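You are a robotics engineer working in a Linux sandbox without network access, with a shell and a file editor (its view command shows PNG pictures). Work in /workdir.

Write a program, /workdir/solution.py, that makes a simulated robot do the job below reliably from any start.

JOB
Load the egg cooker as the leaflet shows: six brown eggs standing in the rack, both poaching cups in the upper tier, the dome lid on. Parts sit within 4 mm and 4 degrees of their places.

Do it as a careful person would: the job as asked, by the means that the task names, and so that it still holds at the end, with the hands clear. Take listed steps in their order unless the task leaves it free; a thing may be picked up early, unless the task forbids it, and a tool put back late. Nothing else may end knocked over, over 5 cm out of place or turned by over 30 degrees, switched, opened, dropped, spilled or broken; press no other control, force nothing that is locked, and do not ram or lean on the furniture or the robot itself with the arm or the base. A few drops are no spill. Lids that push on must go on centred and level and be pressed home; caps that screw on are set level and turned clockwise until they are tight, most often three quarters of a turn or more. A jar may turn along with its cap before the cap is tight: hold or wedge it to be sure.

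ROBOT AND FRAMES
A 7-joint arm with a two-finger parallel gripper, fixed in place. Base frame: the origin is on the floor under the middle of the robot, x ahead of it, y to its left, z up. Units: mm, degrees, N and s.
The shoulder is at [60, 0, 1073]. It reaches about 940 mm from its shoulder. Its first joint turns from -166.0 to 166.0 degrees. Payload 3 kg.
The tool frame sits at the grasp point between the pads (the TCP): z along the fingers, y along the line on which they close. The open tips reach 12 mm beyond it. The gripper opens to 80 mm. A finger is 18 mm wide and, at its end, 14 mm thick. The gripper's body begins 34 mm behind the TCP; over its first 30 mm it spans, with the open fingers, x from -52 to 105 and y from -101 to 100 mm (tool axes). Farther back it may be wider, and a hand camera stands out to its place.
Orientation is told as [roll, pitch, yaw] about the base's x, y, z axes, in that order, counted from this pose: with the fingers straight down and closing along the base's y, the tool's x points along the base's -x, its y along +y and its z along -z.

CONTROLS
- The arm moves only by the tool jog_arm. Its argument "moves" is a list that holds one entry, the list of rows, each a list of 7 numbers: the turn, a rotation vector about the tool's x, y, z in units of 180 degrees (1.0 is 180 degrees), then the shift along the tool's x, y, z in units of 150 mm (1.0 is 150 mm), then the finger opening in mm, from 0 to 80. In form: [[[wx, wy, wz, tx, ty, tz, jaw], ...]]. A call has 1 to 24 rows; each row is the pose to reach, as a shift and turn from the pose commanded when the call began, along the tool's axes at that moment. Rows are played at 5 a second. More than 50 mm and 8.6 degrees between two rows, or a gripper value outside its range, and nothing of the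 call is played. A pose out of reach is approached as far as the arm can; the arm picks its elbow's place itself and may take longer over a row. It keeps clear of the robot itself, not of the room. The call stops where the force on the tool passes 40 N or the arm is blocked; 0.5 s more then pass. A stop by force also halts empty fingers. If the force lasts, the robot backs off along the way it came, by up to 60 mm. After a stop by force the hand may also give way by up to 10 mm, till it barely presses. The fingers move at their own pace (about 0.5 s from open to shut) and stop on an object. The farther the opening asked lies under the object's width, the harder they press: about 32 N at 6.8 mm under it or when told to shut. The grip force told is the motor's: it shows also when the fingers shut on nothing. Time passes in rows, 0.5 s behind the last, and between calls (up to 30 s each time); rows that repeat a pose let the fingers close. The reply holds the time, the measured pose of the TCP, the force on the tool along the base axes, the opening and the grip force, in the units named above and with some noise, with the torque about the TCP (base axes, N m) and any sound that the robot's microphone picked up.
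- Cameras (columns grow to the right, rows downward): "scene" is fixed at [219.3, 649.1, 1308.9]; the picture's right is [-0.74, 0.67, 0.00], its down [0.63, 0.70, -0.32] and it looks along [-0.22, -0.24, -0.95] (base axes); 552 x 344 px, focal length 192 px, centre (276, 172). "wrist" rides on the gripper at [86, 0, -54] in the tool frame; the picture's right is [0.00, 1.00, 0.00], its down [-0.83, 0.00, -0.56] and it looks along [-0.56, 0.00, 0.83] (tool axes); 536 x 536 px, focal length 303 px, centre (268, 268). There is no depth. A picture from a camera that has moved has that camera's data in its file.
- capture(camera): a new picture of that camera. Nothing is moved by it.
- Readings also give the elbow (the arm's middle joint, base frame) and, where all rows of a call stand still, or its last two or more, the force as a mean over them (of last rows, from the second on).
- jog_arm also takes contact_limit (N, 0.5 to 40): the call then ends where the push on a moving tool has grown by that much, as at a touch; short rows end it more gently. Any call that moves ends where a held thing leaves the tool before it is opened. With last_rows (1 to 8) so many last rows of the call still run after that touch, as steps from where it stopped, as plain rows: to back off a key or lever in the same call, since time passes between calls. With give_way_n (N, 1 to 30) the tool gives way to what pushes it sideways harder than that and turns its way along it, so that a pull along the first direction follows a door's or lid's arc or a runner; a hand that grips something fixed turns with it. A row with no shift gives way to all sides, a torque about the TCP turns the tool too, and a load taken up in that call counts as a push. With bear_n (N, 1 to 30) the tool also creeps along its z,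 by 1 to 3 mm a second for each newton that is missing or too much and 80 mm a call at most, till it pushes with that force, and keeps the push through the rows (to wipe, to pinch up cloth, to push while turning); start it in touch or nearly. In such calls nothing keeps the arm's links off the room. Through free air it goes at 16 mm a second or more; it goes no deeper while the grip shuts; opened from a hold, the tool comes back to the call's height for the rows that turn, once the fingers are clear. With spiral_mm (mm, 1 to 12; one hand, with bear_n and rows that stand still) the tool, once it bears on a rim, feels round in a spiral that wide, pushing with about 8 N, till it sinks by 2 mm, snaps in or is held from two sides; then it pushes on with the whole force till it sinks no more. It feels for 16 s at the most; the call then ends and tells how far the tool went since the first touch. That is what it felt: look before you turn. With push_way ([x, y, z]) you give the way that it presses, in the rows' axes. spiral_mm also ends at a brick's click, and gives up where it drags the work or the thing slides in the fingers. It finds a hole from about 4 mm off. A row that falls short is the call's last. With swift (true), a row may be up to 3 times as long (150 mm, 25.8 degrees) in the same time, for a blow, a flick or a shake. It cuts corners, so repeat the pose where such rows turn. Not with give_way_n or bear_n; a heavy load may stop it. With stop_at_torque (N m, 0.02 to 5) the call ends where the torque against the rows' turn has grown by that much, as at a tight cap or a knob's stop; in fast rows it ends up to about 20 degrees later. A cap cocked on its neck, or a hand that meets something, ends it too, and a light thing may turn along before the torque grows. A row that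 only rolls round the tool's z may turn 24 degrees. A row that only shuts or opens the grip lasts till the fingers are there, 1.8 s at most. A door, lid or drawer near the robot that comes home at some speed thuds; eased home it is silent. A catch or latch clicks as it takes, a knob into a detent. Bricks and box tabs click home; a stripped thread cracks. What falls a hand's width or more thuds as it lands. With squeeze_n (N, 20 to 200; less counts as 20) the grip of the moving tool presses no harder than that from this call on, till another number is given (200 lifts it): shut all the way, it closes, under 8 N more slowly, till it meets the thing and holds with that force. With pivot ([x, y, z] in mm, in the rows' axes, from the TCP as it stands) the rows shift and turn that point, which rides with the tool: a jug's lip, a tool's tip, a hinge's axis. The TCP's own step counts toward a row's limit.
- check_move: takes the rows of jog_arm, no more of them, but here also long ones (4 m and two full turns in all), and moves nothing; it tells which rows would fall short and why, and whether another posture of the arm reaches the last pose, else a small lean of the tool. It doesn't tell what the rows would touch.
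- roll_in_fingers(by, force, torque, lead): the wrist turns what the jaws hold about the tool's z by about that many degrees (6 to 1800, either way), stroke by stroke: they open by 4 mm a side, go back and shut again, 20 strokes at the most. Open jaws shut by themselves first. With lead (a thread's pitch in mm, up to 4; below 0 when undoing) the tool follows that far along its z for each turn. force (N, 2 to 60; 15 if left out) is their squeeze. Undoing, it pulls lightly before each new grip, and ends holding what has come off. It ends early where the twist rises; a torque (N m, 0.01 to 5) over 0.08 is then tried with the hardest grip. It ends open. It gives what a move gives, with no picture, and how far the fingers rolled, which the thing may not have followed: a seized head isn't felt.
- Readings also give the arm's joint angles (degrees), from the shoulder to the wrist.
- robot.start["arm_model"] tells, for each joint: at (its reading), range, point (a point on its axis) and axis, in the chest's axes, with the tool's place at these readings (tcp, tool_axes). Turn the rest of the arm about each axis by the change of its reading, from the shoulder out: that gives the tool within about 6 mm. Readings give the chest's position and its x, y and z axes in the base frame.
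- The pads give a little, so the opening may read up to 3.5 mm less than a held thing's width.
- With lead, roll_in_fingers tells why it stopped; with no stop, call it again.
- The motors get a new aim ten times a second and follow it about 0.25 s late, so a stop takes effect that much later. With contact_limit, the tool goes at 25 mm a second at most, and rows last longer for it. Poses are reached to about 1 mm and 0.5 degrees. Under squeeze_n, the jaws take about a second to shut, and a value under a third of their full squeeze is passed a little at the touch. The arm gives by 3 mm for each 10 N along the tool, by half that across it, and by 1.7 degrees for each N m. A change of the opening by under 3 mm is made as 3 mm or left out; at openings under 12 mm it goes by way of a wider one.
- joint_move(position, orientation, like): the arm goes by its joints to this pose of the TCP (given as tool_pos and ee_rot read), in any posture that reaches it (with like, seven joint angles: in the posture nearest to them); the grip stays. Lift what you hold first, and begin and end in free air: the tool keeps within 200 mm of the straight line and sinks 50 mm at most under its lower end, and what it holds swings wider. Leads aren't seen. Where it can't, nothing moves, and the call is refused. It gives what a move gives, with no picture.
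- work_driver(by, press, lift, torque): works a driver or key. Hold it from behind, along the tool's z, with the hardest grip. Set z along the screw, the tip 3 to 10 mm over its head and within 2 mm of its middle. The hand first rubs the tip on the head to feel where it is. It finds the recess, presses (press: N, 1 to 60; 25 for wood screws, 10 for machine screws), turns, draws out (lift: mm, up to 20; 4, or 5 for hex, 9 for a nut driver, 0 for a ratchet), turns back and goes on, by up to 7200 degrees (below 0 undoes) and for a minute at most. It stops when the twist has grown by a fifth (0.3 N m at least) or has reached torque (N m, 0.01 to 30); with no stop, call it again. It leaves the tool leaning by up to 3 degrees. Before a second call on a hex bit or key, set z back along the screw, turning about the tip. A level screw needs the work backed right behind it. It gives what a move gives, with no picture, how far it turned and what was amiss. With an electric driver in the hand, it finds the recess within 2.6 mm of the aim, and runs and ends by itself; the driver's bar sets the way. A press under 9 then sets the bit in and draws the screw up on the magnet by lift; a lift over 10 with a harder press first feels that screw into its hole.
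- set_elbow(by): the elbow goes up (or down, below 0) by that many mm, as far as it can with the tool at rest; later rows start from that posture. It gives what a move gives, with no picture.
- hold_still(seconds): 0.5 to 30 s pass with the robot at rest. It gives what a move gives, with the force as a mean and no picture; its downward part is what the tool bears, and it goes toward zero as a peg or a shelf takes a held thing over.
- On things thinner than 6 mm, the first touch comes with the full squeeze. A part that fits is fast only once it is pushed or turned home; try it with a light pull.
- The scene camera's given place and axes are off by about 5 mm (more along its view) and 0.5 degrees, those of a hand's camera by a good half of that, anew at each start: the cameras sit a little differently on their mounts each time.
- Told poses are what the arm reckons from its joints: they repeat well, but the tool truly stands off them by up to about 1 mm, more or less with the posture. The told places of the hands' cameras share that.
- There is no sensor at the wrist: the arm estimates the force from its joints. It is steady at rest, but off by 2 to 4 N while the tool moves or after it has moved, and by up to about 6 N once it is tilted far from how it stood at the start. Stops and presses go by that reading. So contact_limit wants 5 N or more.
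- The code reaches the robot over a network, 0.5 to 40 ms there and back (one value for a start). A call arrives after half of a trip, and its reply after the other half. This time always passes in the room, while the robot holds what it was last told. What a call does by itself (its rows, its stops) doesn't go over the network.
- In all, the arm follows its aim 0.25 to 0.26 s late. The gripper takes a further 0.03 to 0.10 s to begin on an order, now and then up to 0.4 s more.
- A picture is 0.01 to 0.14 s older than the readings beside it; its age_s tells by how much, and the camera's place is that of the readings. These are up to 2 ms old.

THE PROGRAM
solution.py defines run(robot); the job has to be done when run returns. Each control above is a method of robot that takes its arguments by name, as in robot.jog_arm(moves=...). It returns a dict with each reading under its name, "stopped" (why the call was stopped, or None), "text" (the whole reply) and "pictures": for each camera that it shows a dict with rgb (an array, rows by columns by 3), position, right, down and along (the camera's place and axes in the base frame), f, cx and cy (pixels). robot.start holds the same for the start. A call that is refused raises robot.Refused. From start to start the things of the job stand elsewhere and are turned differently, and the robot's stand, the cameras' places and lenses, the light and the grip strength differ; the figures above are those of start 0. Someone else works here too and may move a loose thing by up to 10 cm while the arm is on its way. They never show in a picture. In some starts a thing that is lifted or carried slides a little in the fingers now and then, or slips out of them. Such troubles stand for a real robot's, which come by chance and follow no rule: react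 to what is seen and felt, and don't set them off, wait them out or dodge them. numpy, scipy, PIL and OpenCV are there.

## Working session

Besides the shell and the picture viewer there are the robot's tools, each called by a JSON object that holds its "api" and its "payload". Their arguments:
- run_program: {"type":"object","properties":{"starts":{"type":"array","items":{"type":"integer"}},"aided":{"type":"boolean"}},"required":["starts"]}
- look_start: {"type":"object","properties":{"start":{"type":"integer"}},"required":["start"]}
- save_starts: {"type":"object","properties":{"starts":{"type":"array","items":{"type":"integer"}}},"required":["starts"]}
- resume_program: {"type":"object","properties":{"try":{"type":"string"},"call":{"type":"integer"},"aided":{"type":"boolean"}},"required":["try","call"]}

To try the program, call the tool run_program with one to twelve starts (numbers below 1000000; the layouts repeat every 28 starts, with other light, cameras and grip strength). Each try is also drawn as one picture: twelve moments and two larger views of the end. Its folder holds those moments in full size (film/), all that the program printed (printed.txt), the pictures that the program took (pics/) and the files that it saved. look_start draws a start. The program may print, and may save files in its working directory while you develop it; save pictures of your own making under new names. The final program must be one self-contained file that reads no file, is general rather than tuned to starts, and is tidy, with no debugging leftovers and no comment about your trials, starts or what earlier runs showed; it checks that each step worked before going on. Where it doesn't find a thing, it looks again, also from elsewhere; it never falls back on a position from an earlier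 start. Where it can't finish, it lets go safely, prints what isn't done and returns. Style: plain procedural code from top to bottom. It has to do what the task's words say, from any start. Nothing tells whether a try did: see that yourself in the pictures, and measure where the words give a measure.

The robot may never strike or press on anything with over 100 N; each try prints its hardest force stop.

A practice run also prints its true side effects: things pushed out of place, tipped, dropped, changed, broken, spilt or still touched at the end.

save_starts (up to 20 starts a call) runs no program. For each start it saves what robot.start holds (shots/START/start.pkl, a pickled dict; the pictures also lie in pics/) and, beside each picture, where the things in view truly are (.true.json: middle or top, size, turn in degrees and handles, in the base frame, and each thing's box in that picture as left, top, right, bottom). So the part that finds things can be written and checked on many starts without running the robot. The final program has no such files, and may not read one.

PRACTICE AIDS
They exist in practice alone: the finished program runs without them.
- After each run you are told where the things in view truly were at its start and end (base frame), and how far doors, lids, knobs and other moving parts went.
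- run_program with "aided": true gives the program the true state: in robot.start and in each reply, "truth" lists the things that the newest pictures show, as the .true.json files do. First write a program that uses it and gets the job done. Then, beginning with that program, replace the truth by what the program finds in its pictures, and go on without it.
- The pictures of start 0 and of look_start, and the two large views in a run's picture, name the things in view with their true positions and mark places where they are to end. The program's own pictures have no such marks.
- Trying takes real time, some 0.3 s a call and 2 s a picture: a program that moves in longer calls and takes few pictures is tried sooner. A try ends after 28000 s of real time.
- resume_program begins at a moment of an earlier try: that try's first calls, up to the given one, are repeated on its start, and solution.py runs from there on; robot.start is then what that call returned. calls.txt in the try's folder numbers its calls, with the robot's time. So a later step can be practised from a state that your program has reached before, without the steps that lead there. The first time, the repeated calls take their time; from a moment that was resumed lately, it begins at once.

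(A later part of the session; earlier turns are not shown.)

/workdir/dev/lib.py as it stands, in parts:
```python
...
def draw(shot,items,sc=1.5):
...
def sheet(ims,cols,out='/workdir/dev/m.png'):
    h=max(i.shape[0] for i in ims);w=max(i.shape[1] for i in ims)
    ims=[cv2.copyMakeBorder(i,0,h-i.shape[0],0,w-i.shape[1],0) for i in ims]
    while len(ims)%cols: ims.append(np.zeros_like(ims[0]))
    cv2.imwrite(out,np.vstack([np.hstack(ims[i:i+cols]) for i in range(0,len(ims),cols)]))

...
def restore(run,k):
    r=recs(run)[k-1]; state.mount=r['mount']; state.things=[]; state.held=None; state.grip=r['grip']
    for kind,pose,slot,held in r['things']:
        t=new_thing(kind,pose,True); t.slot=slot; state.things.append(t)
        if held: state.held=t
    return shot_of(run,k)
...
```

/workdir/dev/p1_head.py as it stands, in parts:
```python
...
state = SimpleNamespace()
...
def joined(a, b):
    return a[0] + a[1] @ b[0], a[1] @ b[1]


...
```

```bash
cd /workdir; cat dev/p5_job.py
```

```text
# ---------------------------------------------------------------- looking round

def find_base():
    """Find the cooker's base in the first pictures, or else by looking round, and look at it."""
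    pictures = state.robot.start["pictures"]
    shots = [make_shot(pictures["scene"]),
             make_shot(pictures["wrist"], tool_pose(), state.reading["finger_gap"])]
    home = state.aim[0]
    state.table = home[2] - 200
    for swing, spin in ((0, 180), (-20, 180), (-20, 90), (0, 0), (-45, 180), (15, 180)):
        pose, share = max((spot_base(shot) for shot in shots), key=lambda result: result[1])
        if share > SURE["base"]:
            state.table = pose[0][2]
            shot = look_at(pose[0], 400, hand_axes(azimuth(pose[0]), 34, 180))
            pose, share = spot_base(shot)
            if share > SURE["base"]:
                state.things.append(new_thing("base", pose, known=True))
                state.table = pose[0][2]
                return shot
        point = state.shoulder + yawed(swing) @ (home - state.shoulder)
        shots = [look_from((point, hand_axes(azimuth(point), 34, spin)))]
    raise Stuck("the cooker's base was not found")


def calibrate(far):
    """Fit the mount of the hand's camera and the base's place to views from all round."""
    base = the("base")
    for _ in range(3):
        over = base.pose[0] + 135 * UP
        shots = [look_from((over, hand_axes(azimuth(over), lean, spin)))
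                 for lean, spin in ((30, 180), (0, 180), (0, 90), (0, 0), (0, -90))]
        slack = (10, 10, 10, 0.01, 0.01, 0.01)
        rough, _ = fit(base, [far] + shots, slack, 25, calibrate=True)
        pose, share = fit(base, [far] + shots, slack, 25, rough, calibrate=True)
        if share > SURE["base"]:
            base.pose, state.table = pose, pose[0][2]
            return
        state.mount = np.zeros(6)
        far = look_at(base.pose[0], 400, hand_axes(azimuth(base.pose[0]), 34, 180))
        base.pose = spot_base(far)[0] or base.pose
    raise Stuck("the views of the base don't agree")


def resting_height(kind):
    """About the height of a part's origin while it waits on a board, an egg in its holder."""
    return state.table + (43 if kind == "egg" else 8)


def survey(kinds):
    """Look over the table on both sides of the cooker till all loose parts of these kinds show."""
    base = the("base").pose[0]
    found = {kind: [] for kind in kinds}
    for swing, lean, spin in ((20, 34, 180), (-24, 34, 180), (0, 34, 180), (20, 10, 90), (-24, 10, 90),
                              (-24, 0, -90), (20, 0, -90), (0, 0, 0), (0, 0, 180)):
        point = at_height(state.shoulder + yawed(swing) @ (base - state.shoulder), state.table + 290)
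        shot = look_from((point - 30 * heading(azimuth(point)), hand_axes(azimuth(point), lean, spin)))
        middle = ground_point(shot, shot.centre - (0, 40), state.table)
        for kind in kinds:
            placed = [thing.pose for thing in seated(kind)]
            for pose in find(kind, shot, at_height(middle, resting_height(kind)), 300):
                if all(apart(pose[0], other[0]) > 30 for other in found[kind] + placed):
                    found[kind].append(pose)
        kinds = [kind for kind in kinds if len(found[kind] + seated(kind)) < COUNT[kind]]
        if not kinds:
            break
    for kind, poses in found.items():
        noted = note_places(kind, poses)
        state.things = [t for t in state.things if t.kind != kind or t.slot is not None
                        or any(t is other for other in noted)]


def shift_cooker(pose):
    """Give the base a new pose; what sits in it goes along."""
    shift = joined(pose, inverse(the("base").pose))
    for thing in state.things:
        if thing.kind == "base" or thing.slot is not None:
            thing.pose = joined(shift, thing.pose)


def still_there(kind, shot):
    """Measure the base or a part that sits in it; False if it doesn't show where it was."""
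    thing = the(kind)
    pose, share = fit(thing, [shot], (3, 3, 0.02, 0.01, 0.01, 1), 6)
    if share > SURE[kind]:
        thing.pose = pose
    return share > SURE[kind]


def read_lamp():
    """Take the base's yaw from the lamp on its wall; the rack and the tier are lined up with it."""
    point = the("base").pose[0]
    front = azimuth(point) + 180
    sides = [front + swing for swing in (0, 45, -45, 90, -90)]
    for _ in range(6):
        side = sides.pop(0)
        shot = look_at(point + 30 * UP, 250, hand_axes(side + 180, 25, 0))
        if fit(the("base"), [shot], (0.5, 0.5, 0.02, 0.01, 0.01, 1), 3)[1] < SURE["base"] - 0.2:
            return False
        lamp = lamp_bearing(shot, point)
        if lamp is not None and (abs(wrapped(lamp - side)) < 12 or abs(wrapped(lamp - front)) > 90):
            shift_cooker((point, yawed(lamp + 90)))
            return True
        sides.insert(0 if lamp is not None else len(sides), front if lamp is None else lamp)
    return False


def find_cooker_again():
    """Find the cooker's place and yaw after it was moved."""
    base = the("base")
    centre = base.pose[0]
    for lean, spin in ((34, 180), (10, 90), (0, 0), (34, 180)):
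        shot = look_at(centre, 420, hand_axes(azimuth(centre), lean, spin))
        for point, _ in candidates("base", shot, centre, 160, 3):
            shift_cooker((point, base.pose[1]))
            if still_there("base", shot):
                shots = [look_at(point + 60 * UP, 260, hand_axes(azimuth(point), 34, 180)),
                         look_at(point + 60 * UP, 260, hand_axes(azimuth(point), 0, 0))]
                pose, share = fit(base, shots, (5, 5, 0.02, 0.01, 0.01, 1), 8)
                shift_cooker(pose)
                if share > SURE["base"] and read_lamp():
                    return
    raise Stuck("the cooker was not found again")


# ---------------------------------------------------------------- choosing grips

def seat(kind, slot):
    support, offset, height = SEATS[kind]
    point, yaw = the(support).pose[0], yaw_of(the(support).pose[1])
    return point + offset * heading(yaw + slot) + height * UP, yawed(yaw)


def misfit(thing):
    """How far a thing is from its seat: mm and degrees."""
    point, axes = seat(thing.kind, thing.slot)
    angle = np.linalg.norm(tilt_of(thing.pose[1]))
    if thing.kind in REPEAT:
        angle = np.hypot(angle, wrapped(yaw_of(thing.pose[1]) - yaw_of(axes), REPEAT[thing.kind]))
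    return np.linalg.norm(thing.pose[0] - point), angle


def crowding(tool, opening, near):
    """A cost that grows quickly as the hand in this pose comes close to the rings."""
    points = tool[0] + hand_points(opening) @ tool[1].T
    radius = np.linalg.norm(points[:, None, :2] - near[:, :2], axis=-1)
    aside = np.maximum(radius - near[:, 4], near[:, 3] - radius)
    room = np.maximum(aside, points[:, None, 2] - near[:, 2]).min(1)
    return np.exp(-np.maximum(room, -15) / 2.5).sum()


def best_tool(options, thing, opening):
    """The index of the reachable pose that keeps clearest of other things and suits the arm."""
    near, costs = rings(thing), []
    for tool in options:
        lean, spin = lean_and_spin(tool)
        size = np.linalg.norm(lean)
        awkward = abs(wrapped(bearing(lean) + 90 - azimuth(tool[0]))) * size / 34 + size * 3
        cost = crowding(tool, opening, near) + 0.02 * awkward + 0.001 * abs(spin - 45)
        costs.append(cost if reachable(tool) and reachable(raised(tool, 50)) else np.inf)
    if min(costs) == np.inf:
        raise Stuck(f"the arm can't reach there with the {thing.kind}")
    return int(np.argmin(costs))


def opening_for(thing):
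    grip = GRIPS[thing.kind]
    return grip.narrow if apart(thing.pose[0], the("base").pose[0]) < 90 else grip.wide


def grip_point(thing, slot):
    """An egg that goes between two others is held higher, to keep the fingers over the rim."""
    height = GRIPS[thing.kind].height
    if thing.kind == "egg":
        height += 4.5 * ({(slot - 60) % 360, (slot + 60) % 360} <= {t.slot for t in seated("egg")})
    return thing.pose[0] + height * thing.pose[1][:, 2]


def grasp_pose(thing, slot, hold):
    tilt = tilt_of(thing.pose[1])
    return grip_point(thing, slot), turn(tilt) @ hand_axes(*hold, 180)


def choose_hold(thing, slot):
    """The bearing and the lean of the hand with which to take a thing."""
    holds = [(outward, lean) for lean in GRIPS[thing.kind].leans for outward in range(0, 360, 5)]
    options = [grasp_pose(thing, slot, hold) for hold in holds]
    return holds[best_tool(options, thing, opening_for(thing))]


# ---------------------------------------------------------------- taking and putting

def pick_out(thing, shot):
    """Bring a thing's pose up to date from one picture; False if it doesn't show there."""
    if thing.slot is not None:
        pose, share = fit(thing, [shot], (3, 3, 2, 3, 3, 3), 10)
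        if share > SURE[thing.kind]:
            thing.pose = pose
        return True
    noted = note_places(thing.kind, find(thing.kind, shot, thing.pose[0], 140))
    return any(thing is other for other in noted)


def study(thing, slot):
    """Measure a thing from several sides and stay over it. Returns the hold, or None if it's gone."""
    for _ in range(3):
        state.jaw = opening_for(thing)
        point, axes = grasp_pose(thing, slot, choose_hold(thing, slot))
        spin = lean_and_spin((point, axes))[1]
        sides = [(point + 100 * UP, axes @ yawed(90 if spin > 45 else -90))]
        if thing.kind == "egg" and thing.slot is not None:  # its lean is hard to see
            sides = [(point + 55 * UP, hand_axes(azimuth(point), 0, other))
                     for other in ((-90, 0, 90, 180) if spin > 45 else (180, 90, 0, -90))]
        shots = [look_from(pose) for pose in sides]
        if not pick_out(thing, shots[0]):
            return None
        if apart(thing.pose[0], point) > 40:
            continue
        hold = choose_hold(thing, slot)
        shots.append(look_from(raised(grasp_pose(thing, slot, hold), 50)))
        starts = [raised(thing.pose, height) for height in (0, -7, 7)]
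        pose, share = best_fit(thing, shots, starts, (8, 8, 8, 4, 4, 5), 12)
        if share > SURE[thing.kind]:
            thing.pose = pose
            return hold
    return None


def take(thing, slot, hold):
    grip, grasp = GRIPS[thing.kind], grasp_pose(thing, slot, hold)
    if lower(grasp, 0, 8) > 3:
        raise Slipped
    set_fingers(0, squeeze_n=grip.squeeze)
    if abs(state.reading["finger_gap"] - grip.width) > 4:
        raise Slipped
    state.held, state.taken_at = thing, tool_pose()
    point, axes = joined(inverse(tool_pose()), thing.pose)
    off_centre = joined(inverse(tool_pose()), (grip_point(thing, slot), UPRIGHT))[0][1]
    state.grip = point - (0, off_centre, 0), axes
    thing.slot = None
    rise(40)


def check_grip(shot):
    """Measure how the part sits in the fingers; it may have slid or swung between the pads."""
    thing, tool = state.held, shot.tool
    starts = [joined(tool, joined((np.zeros(3), turn((0, swing, 0))), state.grip))
              for swing in (0, 7, -7, 14, -14)]
    starts = [raised(pose, -drop) for pose in starts for drop in (0, 5)]
    frame, share = yawed(bearing(tool[1][:, 1]) - 90), 0
    if thing.kind == "egg":  # one picture says little of its distance and its lean that way
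        pose, share = best_fit(thing, [shot], starts[:2], (0.05, 1, 3, 2, 0.03, 1), 12, frame)
    if share < 0.75:
        pose, share = best_fit(thing, [shot], starts, (3, 3, 3, 3, 3, 3), 12, frame)
    if share > SURE[thing.kind]:
        state.grip = joined(inverse(tool), pose)


def let_go(opening):
    state.held = None
    set_fingers(opening)
    rise(50)


def put(thing, slot):
    """Set the held part on its seat and let go. If the seat isn't there, put the part back."""
    grip, support = GRIPS[thing.kind], SEATS[thing.kind][0]

    def tool_for(angle):
        point, axes = seat(thing.kind, slot)
        return joined((point, axes @ yawed(angle)), inverse(state.grip))

    angles = range(0, 360, REPEAT.get(thing.kind, 3))
    angle = angles[best_tool([tool_for(a) for a in angles], thing, grip.narrow)]
    point, axes = raised(tool_for(angle), grip.outlook[1])
    back = heading(bearing(axes[:, 1]) + 90)
    seen = any(still_there(support, look_from((point + (grip.outlook[0] + more) * back, axes)))
               for more in (0, -40, 40))
    for _ in range(5 if seen else 0):
        goal = tool_for(angle)
        shot = look_from(raised(goal, grip.hover))
        check_grip(shot)
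        still_there(support, shot)
        change = joined(inverse(goal), tool_for(angle))
        if np.linalg.norm(change[0]) > 3 or np.linalg.norm(turn_of(change[1])) > 3:
            continue
        if lower(tool_for(angle), 7, 6) < 3:
            follow([raised(state.aim, -grip.press)] * 3)
            thing.pose, thing.slot = joined(tool_pose(), state.grip), slot
            let_go(grip.narrow)
            return True
    put_back()
    find_cooker_again()
    return False


def put_back():
    """Set the held part down where it was taken."""
    thing = state.held
    travel(raised(state.taken_at, 40))
    lower(state.taken_at, 7, 6)
    thing.pose = joined(tool_pose(), state.grip)
    let_go(opening_for(thing))


def install(kind, slot):
    """Bring a part of this kind to its seat, and see that it sits there."""
    thing, puts = next((t for t in seated(kind) if t.slot == slot), None), 0
    for _ in range(12):
        if thing is None:
            if not loose(kind):
                survey([kind])
            if not loose(kind):
                raise Stuck(f"no {kind} was found")
            thing = min(loose(kind), key=lambda t: apart(t.pose[0], the("base").pose[0]))
        hold = study(thing, slot)
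        if hold is None:
            thing.slot, thing = None, None
            survey([kind])
            continue
        if thing.slot is not None and max(misfit(thing)) < min(2.2 + 0.2 * puts, 3.4):
            return
        opening = opening_for(thing)
        try:
            take(thing, slot, hold)
            puts += put(thing, slot)
        except Slipped:
            thing.slot = None
            let_go(opening)
    raise Stuck(f"the {kind} could not be seated")


def inspect(kind):
    """Measure the seated parts of a kind once more, from all round, and set right those that are off."""
    for _ in range(4):
        state.jaw = 80
        over = raised(seat(kind, 0), 65)[0]
        over = at_height(the("base").pose[0], over[2])
        shots = [look_from((over, hand_axes(azimuth(over), 0, spin))) for spin in range(-100, 200, 59)]
        off = []
        for thing in [the(SEATS[kind][0])] + seated(kind):
            thing.pose, _ = fit(thing, shots, (3, 3, 2, 4, 4, 3), 8)
            if thing.kind == kind and max(misfit(thing)) > 2.8:
                off.append(thing.slot)
        if not off:
            return
        for slot in off:
            install(kind, slot)


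def run(robot):
    state.robot, state.reading, state.jaw = robot, robot.start, 80
    state.aim, state.mount, state.things, state.held = tool_pose(), np.zeros(6), [], None
    state.shoulder = np.add(robot.start["chest position"], robot.start["arm_model"]["point"][1])
    to_do = list(COUNT)
    try:
        calibrate(find_base())
        survey(to_do)
        if not read_lamp():
            find_cooker_again()
        for kind, count in COUNT.items():
            for slot in range(0, 360, 360 // count):
                install(kind, slot)
            if count > 1:
                inspect(kind)
            to_do.remove(kind)
        print("The egg cooker is loaded.")
    except (Stuck, robot.Refused) as trouble:
        print(f"Stopped: {trouble}. Not done: {', '.join(to_do)}.")
        if state.held:
            put_back()
    rise(80)
```

```bash
cd /workdir; cat dev/tail.py dev/lib.py; ls runs | tail -20; ls runs/015_start3
```

```text
# ================= development logging
import pickle as _pk, traceback as _tb, time as _time
_L = SimpleNamespace(truth=[], f=None, n=0, rec=[], last={})
_NAME = {"base": "base", "rack": "rack", "egg": "brown", "tier": "tier", "cup": "cup", "lid": "lid"}
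_MID = {"base": 30, "rack": 25.5, "egg": 0, "tier": 53.5, "cup": 14.5, "lid": 41}
def _log(*a):
    print("%6.1f #%d" % (state.reading["time_s"], _L.n), *a, file=_L.f, flush=True)
def _f(p): return "[%.1f %.1f %.1f] yaw %.1f tilt(%.1f %.1f)" % (*p[0], yaw_of(p[1]), *np.degrees(np.arcsin(p[1][:2, 2])))
def _vs(kind, pose):
    mid = pose[0] + _MID[kind] * pose[1][:, 2]
    c = [t for t in _L.truth if _NAME[kind] in t["name"] and "leaflet" not in t["name"]]
    if not c: return _f(pose)
    t = min(c, key=lambda t: np.linalg.norm(mid - t["centre"]))
    return _f(pose) + " ERR (%.1f %.1f %.1f) yaw %s truetilt %s" % (*(mid - t["centre"]), "%.1f" % wrapped(yaw_of(pose[1]) - t["yaw"], REPEAT.get(kind, 360)) if kind in ("rack", "tier", "base") else "-", t["tilt"])
class _R:
    def __init__(s, r): s.r = r; s.start = r.start; s.Refused = r.Refused
    def capture(s, **k):
        r = s.r.capture(**k); _L.n += 1
        t = r.get("truth", []); _L.truth = t["things"] if isinstance(t, dict) else t
        _L.rec.append(dict(n=_L.n, tool=tool_pose(), gap=state.reading["finger_gap"], truth=_L.truth, mount=state.mount.copy(),
             things=[(t.kind, t.pose, t.slot, t is state.held) for t in state.things], grip=getattr(state, "grip", None)))
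        for x in _L.truth:
            old = _L.last.setdefault(x["name"], [])
            d = min([np.linalg.norm(np.subtract(y, x["centre"])) for y in old] + [1e4])
            if d > 3:
                old.append(x["centre"])
                if 1e4 > d > 6 and _L.n > 1 and len(old) > (6 if "brown" in x["name"] else 2 if "cup" in x["name"] else 1) and apart(x["centre"], state.aim[0]) > 12 and x["centre"][2] < 805: _log("MOVED?", x["name"], x["centre"], x["yaw"], x["tilt"], round(d))
        return r
    def jog_arm(s, **k):
        r = s.r.jog_arm(**k)
        t = r.get("truth", []); _L.now = t["things"] if isinstance(t, dict) else t
        if r["stopped"] and "as much as was asked" not in r["stopped"]: _log("STOP", r["stopped"][:110], r["tool_pos"], r["finger_gap"], r["wrist_force"])
        if "sound" in r["text"].lower() or "heard" in r["text"].lower(): _log("SOUND", [l for l in r["text"].split("\n") if "sound" in l.lower() or "heard" in l.lower()])
        return r
    def __getattr__(s, n): return getattr(s.r, n)
def _wrap(name, after):
    old = globals()[name]
    def new(*a, **k):
        try: r = old(*a, **k)
        except Slipped: 
            _log("SLIPPED in", name, state.reading["tool_pos"], state.reading["finger_gap"]); raise
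        after(r, *a, **k); return r
    globals()[name] = new
def _bf(r, *a, **k): _L.share = r[1]
_wrap("best_fit", _bf)
_wrap("survey", lambda r, kinds: _log("survey", kinds, [(t.kind, t.pose[0].round().tolist()) for t in state.things if t.kind in kinds]))
_wrap("calibrate", lambda r, *a: _log("calib", state.mount.round(2), _vs("base", the("base").pose)))
_wrap("read_lamp", lambda r: _log("lamp", r, _vs("base", the("base").pose), "share %.2f" % _L.fshare))
_wrap("study", lambda r, t, s: _log("study", t.kind, s, r, _vs(t.kind, t.pose), "share %.2f" % getattr(_L, "share", 0), "" if t.slot is None else "MISFIT %.1f %.1f" % misfit(t)))
_wrap("check_grip", lambda r, shot: _log("  grip", state.held.kind, state.grip[0].round(1), _vs(state.held.kind, joined(shot.tool, state.grip)), "share %.2f" % _L.share, "gap", state.reading["finger_gap"]))
def _ft(r, *a, **k): _L.fshare = r[1]
_wrap("fit", _ft)
_wrap("still_there", lambda r, kind, shot: _log("  support", kind, r, _vs(kind, the(kind).pose), "share %.2f" % _L.fshare))
_wrap("put_back", lambda r: _log("PUTBACK"))
_wrap("find_cooker_again", lambda r: _log("REFOUND", _vs("base", the("base").pose)))
_wrap("lower", lambda r, goal, beyond, force: _log("  lower %.1f" % r, (tool_pose()[0] - goal[0]).round(1), state.reading["wrist_force"], "spin %.0f" % lean_and_spin(goal)[1]))
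_wrap("inspect", lambda r, kind: [_log("inspect", t.kind, t.slot, _vs(t.kind, t.pose), "MISFIT %.1f %.1f" % misfit(t)) for t in [the(SEATS[kind][0])] + seated(kind)])
_wrap("take", lambda r, *a: None)
_wrap("put", lambda r, *a: None)
_run = run
def run(robot):
    _L.f = open("log.txt", "w"); t0 = _time.process_time()
    try: _run(_R(robot))
    except Exception: print(_tb.format_exc()[-700:])
    _log("end cpu %.0f" % (_time.process_time() - t0))
    _pk.dump(_L.rec, open("rec.pkl", "wb"))
import glob, json, re, ast, os, pickle, time
for f in sorted(glob.glob('/workdir/dev/p[1-9]_*.py')): exec(compile(open(f).read(),f,'exec'))
np.set_printoptions(suppress=True,linewidth=170)
state.mount=np.zeros(6); state.things=[]; state.held=None
def rundir(run): return glob.glob(f'/workdir/runs/{run}*')[0]
def toolpose(d):
    R=np.array([d['right'],d['down'],d['along']]).T@CAMERA_AXES.T; return np.array(d['position'])-R@CAMERA_PLACE,R
def loadf(f,gap=80):
    d=json.load(open(f[:-4]+'.json')); d['rgb']=cv2.imread(f)[:,:,::-1].copy()
    s=make_shot(d,toolpose(d),gap) if 'wrist' in f else make_shot(d); s.raw=d['rgb']; s.n=os.path.basename(f)[:3]; return s
def load(run,n,gap=80,cam='wrist'): return loadf(f'{rundir(run)}/pics/{n:03d}_{cam}.png',gap)
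def nums(run): return sorted(int(os.path.basename(f)[:3]) for f in glob.glob(rundir(run)+'/pics/*_wrist.png'))
def P(x,y,z,a=0): return np.array([x,y,z],float),yawed(a)
def fmt(r):
    p,s=r if np.ndim(r[1])==0 else (r,0)
    if p is None: return 'None'
    t=p[1][:,2]
    return '[%.1f %.1f %.1f] yaw %.1f tilt (%.1f %.1f) share %.2f'%(*p[0],yaw_of(p[1]),np.degrees(np.arcsin(t[0])),np.degrees(np.arcsin(t[1])),s)
def draw(shot,items,sc=1.5):
    im=cv2.resize(shot.raw[:,:,::-1],None,fx=sc,fy=sc,interpolation=cv2.INTER_CUBIC)
    cl=cv2.resize(shot.clear,im.shape[1::-1]); im[cv2.Canny(cl*255,10,20)>0]=(255,0,255)
    for th,pose in items:
        if isinstance(th,str): th=new_thing(th,pose)
        m=match_edges(th,pose,shot,2); pts,_=outline(th.kind,pose,camera(shot)[0]); w=pose[0]+pts@pose[1].T; h=hidden(th,shot,w)
        for u,hh in zip(project(shot,w),h): cv2.circle(im,tuple(int(x) for x in np.clip((u+.5)*sc,-9,3000)),1,(255,80,0) if hh else (0,0,255),-1)
        u=project(shot,pose[0]+m.points@pose[1].T); ok=np.abs(((u-m.edges)*m.across).sum(1))<1
        for q in u[ok]: cv2.circle(im,tuple(int(x) for x in (q+.5)*sc),1,(0,255,0),-1)
    cv2.putText(im,str(shot.n),(5,18),0,.6,(0,255,255),2)
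    return im
def sheet(ims,cols,out='/workdir/dev/m.png'):
    h=max(i.shape[0] for i in ims);w=max(i.shape[1] for i in ims)
    ims=[cv2.copyMakeBorder(i,0,h-i.shape[0],0,w-i.shape[1],0) for i in ims]
    while len(ims)%cols: ims.append(np.zeros_like(ims[0]))
    cv2.imwrite(out,np.vstack([np.hstack(ims[i:i+cols]) for i in range(0,len(ims),cols)]))

_cache={}
def recs(run):
    if run not in _cache: _cache[run]=pickle.load(open(rundir(run)+'/rec.pkl','rb')),[n for n in nums(run) if n>0]
    return _cache[run][0]
def shot_of(run,k):
    r=recs(run)[k-1]; f=f'{rundir(run)}/pics/{_cache[run][1][k-1]:03d}_wrist.png'
    d=json.load(open(f[:-4]+'.json')); d['rgb']=cv2.imread(f)[:,:,::-1].copy()
    state.mount=r['mount']; s=make_shot(d,r['tool'],r['gap']); s.raw=d['rgb']; s.n=k; s.truth=r['truth']; s.gap=r['gap']; return s
def restore(run,k):
    r=recs(run)[k-1]; state.mount=r['mount']; state.things=[]; state.held=None; state.grip=r['grip']
    for kind,pose,slot,held in r['things']:
        t=new_thing(kind,pose,True); t.slot=slot; state.things.append(t)
        if held: state.held=t
    return shot_of(run,k)
def nearest(kind,p): return min((t for t in state.things if t.kind==kind),key=lambda t:apart(t.pose[0],p))
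def true_of(shot,name,p): return min((t for t in shot.truth if name in t['name']),key=lambda t:apart(t['centre'],p))
007_start4
007_start5
007_start6
008_start2
009_start1
009_start2
009_start3
009_start4
010_start0
011_start0
011_start1
011_start2
011_start3
012_start3
013_start3
014_start3
015_start3
015_start4
015_start5
015_start6
calls.txt
film
film.png
log.txt
pics
printed.txt
rec.pkl
solution.py
```

```bash
cd /workdir; grep -n "" runs/015_start3/log.txt | tail -45 | cut -c1-200; cat > dev/v1.py <<'E'
exec(open('/workdir/dev/lib.py').read())
import sys
run=sys.argv[1]; ims=[]
for k in map(int,sys.argv[2:]):
    s=restore(run,k)
    items=[]
    for t in state.things:
        p=joined(s.tool,state.grip) if t is state.held else t.pose
        if np.linalg.norm(p[0]-s.tool[0])<330: items.append((t,p))
    try: ims.append(draw(s,items,1.2))
    except Exception as e: print(k,e); ims.append(draw(s,[],1.2))
sheet(ims,3)
E
python dev/v1.py 015_start3 101 102 103 104 105 106
```

```text
152:1029.0 #170 lamp True [378.1 590.5 739.8] yaw -44.3 tilt(-0.0 -0.0) ERR (0.1 0.5 -0.2) yaw -0.3 truetilt 0 share 0.84
153:1029.0 #170 REFOUND [378.1 590.5 739.8] yaw -44.3 tilt(-0.0 -0.0) ERR (0.1 0.5 -0.2) yaw -0.3 truetilt 0
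154:1039.2 #172 study tier 0 (40, 34) [508.2 359.4 748.1] yaw 159.1 tilt(-0.0 -0.2) ERR (0.2 0.3 0.6) yaw 0.1 truetilt 0 share 0.99 
155:1044.2 #172   lower -0.0 [-0.1  0.4 -0. ] [1.4, 0.4, 2.3] spin 181
156:1051.5 #173   support base False [378.1 590.5 739.8] yaw -44.3 tilt(-0.0 -0.0) ERR (0.1 0.5 -0.2) yaw -0.3 truetilt 0 share 0.00
157:1052.8 #174   support base False [378.1 590.5 739.8] yaw -44.3 tilt(-0.0 -0.0) ERR (0.1 0.5 -0.2) yaw -0.3 truetilt 0 share 0.00
158:1054.1 #175   support base False [378.1 590.5 739.8] yaw -44.3 tilt(-0.0 -0.0) ERR (0.1 0.5 -0.2) yaw -0.3 truetilt 0 share 0.00
159:1061.8 #175   lower 0.2 [0.8 0.3 0.2] [1.5, -1.2, 2.6] spin 181
160:1065.0 #175 PUTBACK
161:1067.6 #176   support base True [377.6 590.5 739.8] yaw -44.3 tilt(0.0 0.0) ERR (-0.4 0.5 -0.2) yaw -0.3 truetilt 0 share 1.00
162:1080.5 #180 lamp True [378.2 590.7 739.8] yaw -44.5 tilt(-0.0 -0.0) ERR (0.2 0.7 -0.2) yaw -0.5 truetilt 0 share 0.81
163:1080.5 #180 REFOUND [378.2 590.7 739.8] yaw -44.5 tilt(-0.0 -0.0) ERR (0.2 0.7 -0.2) yaw -0.5 truetilt 0
164:1090.8 #182 study tier 0 (40, 34) [508.4 359.8 748.1] yaw 158.8 tilt(0.0 -0.2) ERR (0.4 0.7 0.6) yaw -0.2 truetilt 0 share 0.98 
165:1095.9 #182   lower -0.4 [-0.   0.1 -0.4] [2.5, -0.2, 2.0] spin 181
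166:1102.9 #183   support base False [378.2 590.7 739.8] yaw -44.5 tilt(-0.0 -0.0) ERR (0.2 0.7 -0.2) yaw -0.5 truetilt 0 share 0.00
167:1104.1 #184   support base False [378.2 590.7 739.8] yaw -44.5 tilt(-0.0 -0.0) ERR (0.2 0.7 -0.2) yaw -0.5 truetilt 0 share 0.00
168:1105.4 #185   support base False [378.2 590.7 739.8] yaw -44.5 tilt(-0.0 -0.0) ERR (0.2 0.7 -0.2) yaw -0.5 truetilt 0 share 0.00
169:1113.1 #185   lower 0.3 [0.5 0.2 0.3] [2.6, -0.7, 2.4] spin 181
170:1116.3 #185 PUTBACK
171:1119.2 #186   support base True [377.9 590.7 739.8] yaw -44.5 tilt(0.0 0.0) ERR (-0.1 0.7 -0.2) yaw -0.5 truetilt 0 share 1.00
172:1131.8 #190 lamp True [378.0 590.6 739.8] yaw -44.3 tilt(-0.0 -0.0) ERR (-0.0 0.6 -0.2) yaw -0.3 truetilt 0 share 0.86
173:1131.8 #190 REFOUND [378.0 590.6 739.8] yaw -44.3 tilt(-0.0 -0.0) ERR (-0.0 0.6 -0.2) yaw -0.3 truetilt 0
174:1141.8 #192 study tier 0 (40, 34) [508.7 359.7 748.0] yaw 158.6 tilt(0.0 -0.1) ERR (-0.3 0.6 0.5) yaw 0.6 truetilt 0 share 0.98 
175:1148.8 #192   lower 0.5 [0.2 0.5 0.5] [4.0, -0.9, 2.5] spin 181
176:1155.7 #193   support base False [378.0 590.6 739.8] yaw -44.3 tilt(-0.0 -0.0) ERR (-0.0 0.6 -0.2) yaw -0.3 truetilt 0 share 0.00
177:1157.1 #194   support base False [378.0 590.6 739.8] yaw -44.3 tilt(-0.0 -0.0) ERR (-0.0 0.6 -0.2) yaw -0.3 truetilt 0 share 0.00
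178:1158.4 #195   support base False [378.0 590.6 739.8] yaw -44.3 tilt(-0.0 -0.0) ERR (-0.0 0.6 -0.2) yaw -0.3 truetilt 0 share 0.00
179:1169.7 #195   lower -0.1 [ 0.   0.2 -0.1] [1.3, 0.0, -0.1] spin 181
180:1173.3 #195 PUTBACK
181:1176.1 #196   support base True [378.0 590.4 739.8] yaw -44.3 tilt(0.0 -0.0) ERR (-0.0 0.4 -0.2) yaw -0.3 truetilt 0 share 1.00
182:1189.0 #200 lamp True [377.9 590.7 739.8] yaw -44.1 tilt(-0.0 -0.0) ERR (-0.1 0.7 -0.2) yaw -0.1 truetilt 0 share 0.84
183:1189.0 #200 REFOUND [377.9 590.7 739.8] yaw -44.1 tilt(-0.0 -0.0) ERR (-0.1 0.7 -0.2) yaw -0.1 truetilt 0
184:1199.8 #202 study tier 0 (40, 34) [508.6 360.1 748.0] yaw 158.4 tilt(0.1 -0.2) ERR (-0.4 -0.1 0.5) yaw 0.4 truetilt 0 share 0.97 
185:1206.8 #202   lower 0.0 [-0.1 -0.1  0. ] [2.5, -0.9, 2.4] spin 181
186:1214.1 #203   support base False [377.9 590.7 739.8] yaw -44.1 tilt(-0.0 -0.0) ERR (-0.1 0.7 -0.2) yaw -0.1 truetilt 0 share 0.00
187:1215.2 #204   support base False [377.9 590.7 739.8] yaw -44.1 tilt(-0.0 -0.0) ERR (-0.1 0.7 -0.2) yaw -0.1 truetilt 0 share 0.00
188:1216.8 #205   support base False [377.9 590.7 739.8] yaw -44.1 tilt(-0.0 -0.0) ERR (-0.1 0.7 -0.2) yaw -0.1 truetilt 0 share 0.00
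189:1224.3 #205   lower 0.1 [0.1 0.6 0.1] [2.8, -0.4, 1.5] spin 181
190:1227.5 #205 PUTBACK
191:1230.2 #206   support base True [377.6 590.2 739.8] yaw -44.1 tilt(-0.0 -0.0) ERR (-0.4 0.2 -0.3) yaw -0.1 truetilt 0 share 0.97
192:1241.2 #209 lamp False [378.0 590.8 739.8] yaw -44.1 tilt(0.0 0.0) ERR (-0.0 0.8 -0.4) yaw -0.1 truetilt 0 share 0.32
193:1245.6 #210   support base False [377.3 590.1 739.8] yaw -44.1 tilt(-0.0 -0.0) ERR (-0.7 0.1 -0.9) yaw -0.1 truetilt 0 share 0.50
194:1249.6 #211   support base False [377.2 590.0 739.8] yaw -44.1 tilt(-0.0 -0.0) ERR (-0.8 0.0 -2.2) yaw -0.1 truetilt 0 share 0.10
195:1257.2 #212   support base False [377.5 590.3 739.8] yaw -44.1 tilt(-0.0 -0.0) ERR (-0.5 0.3 -5.9) yaw -0.1 truetilt 0 share 0.00
196:1259.5 #212 end cpu 83
```

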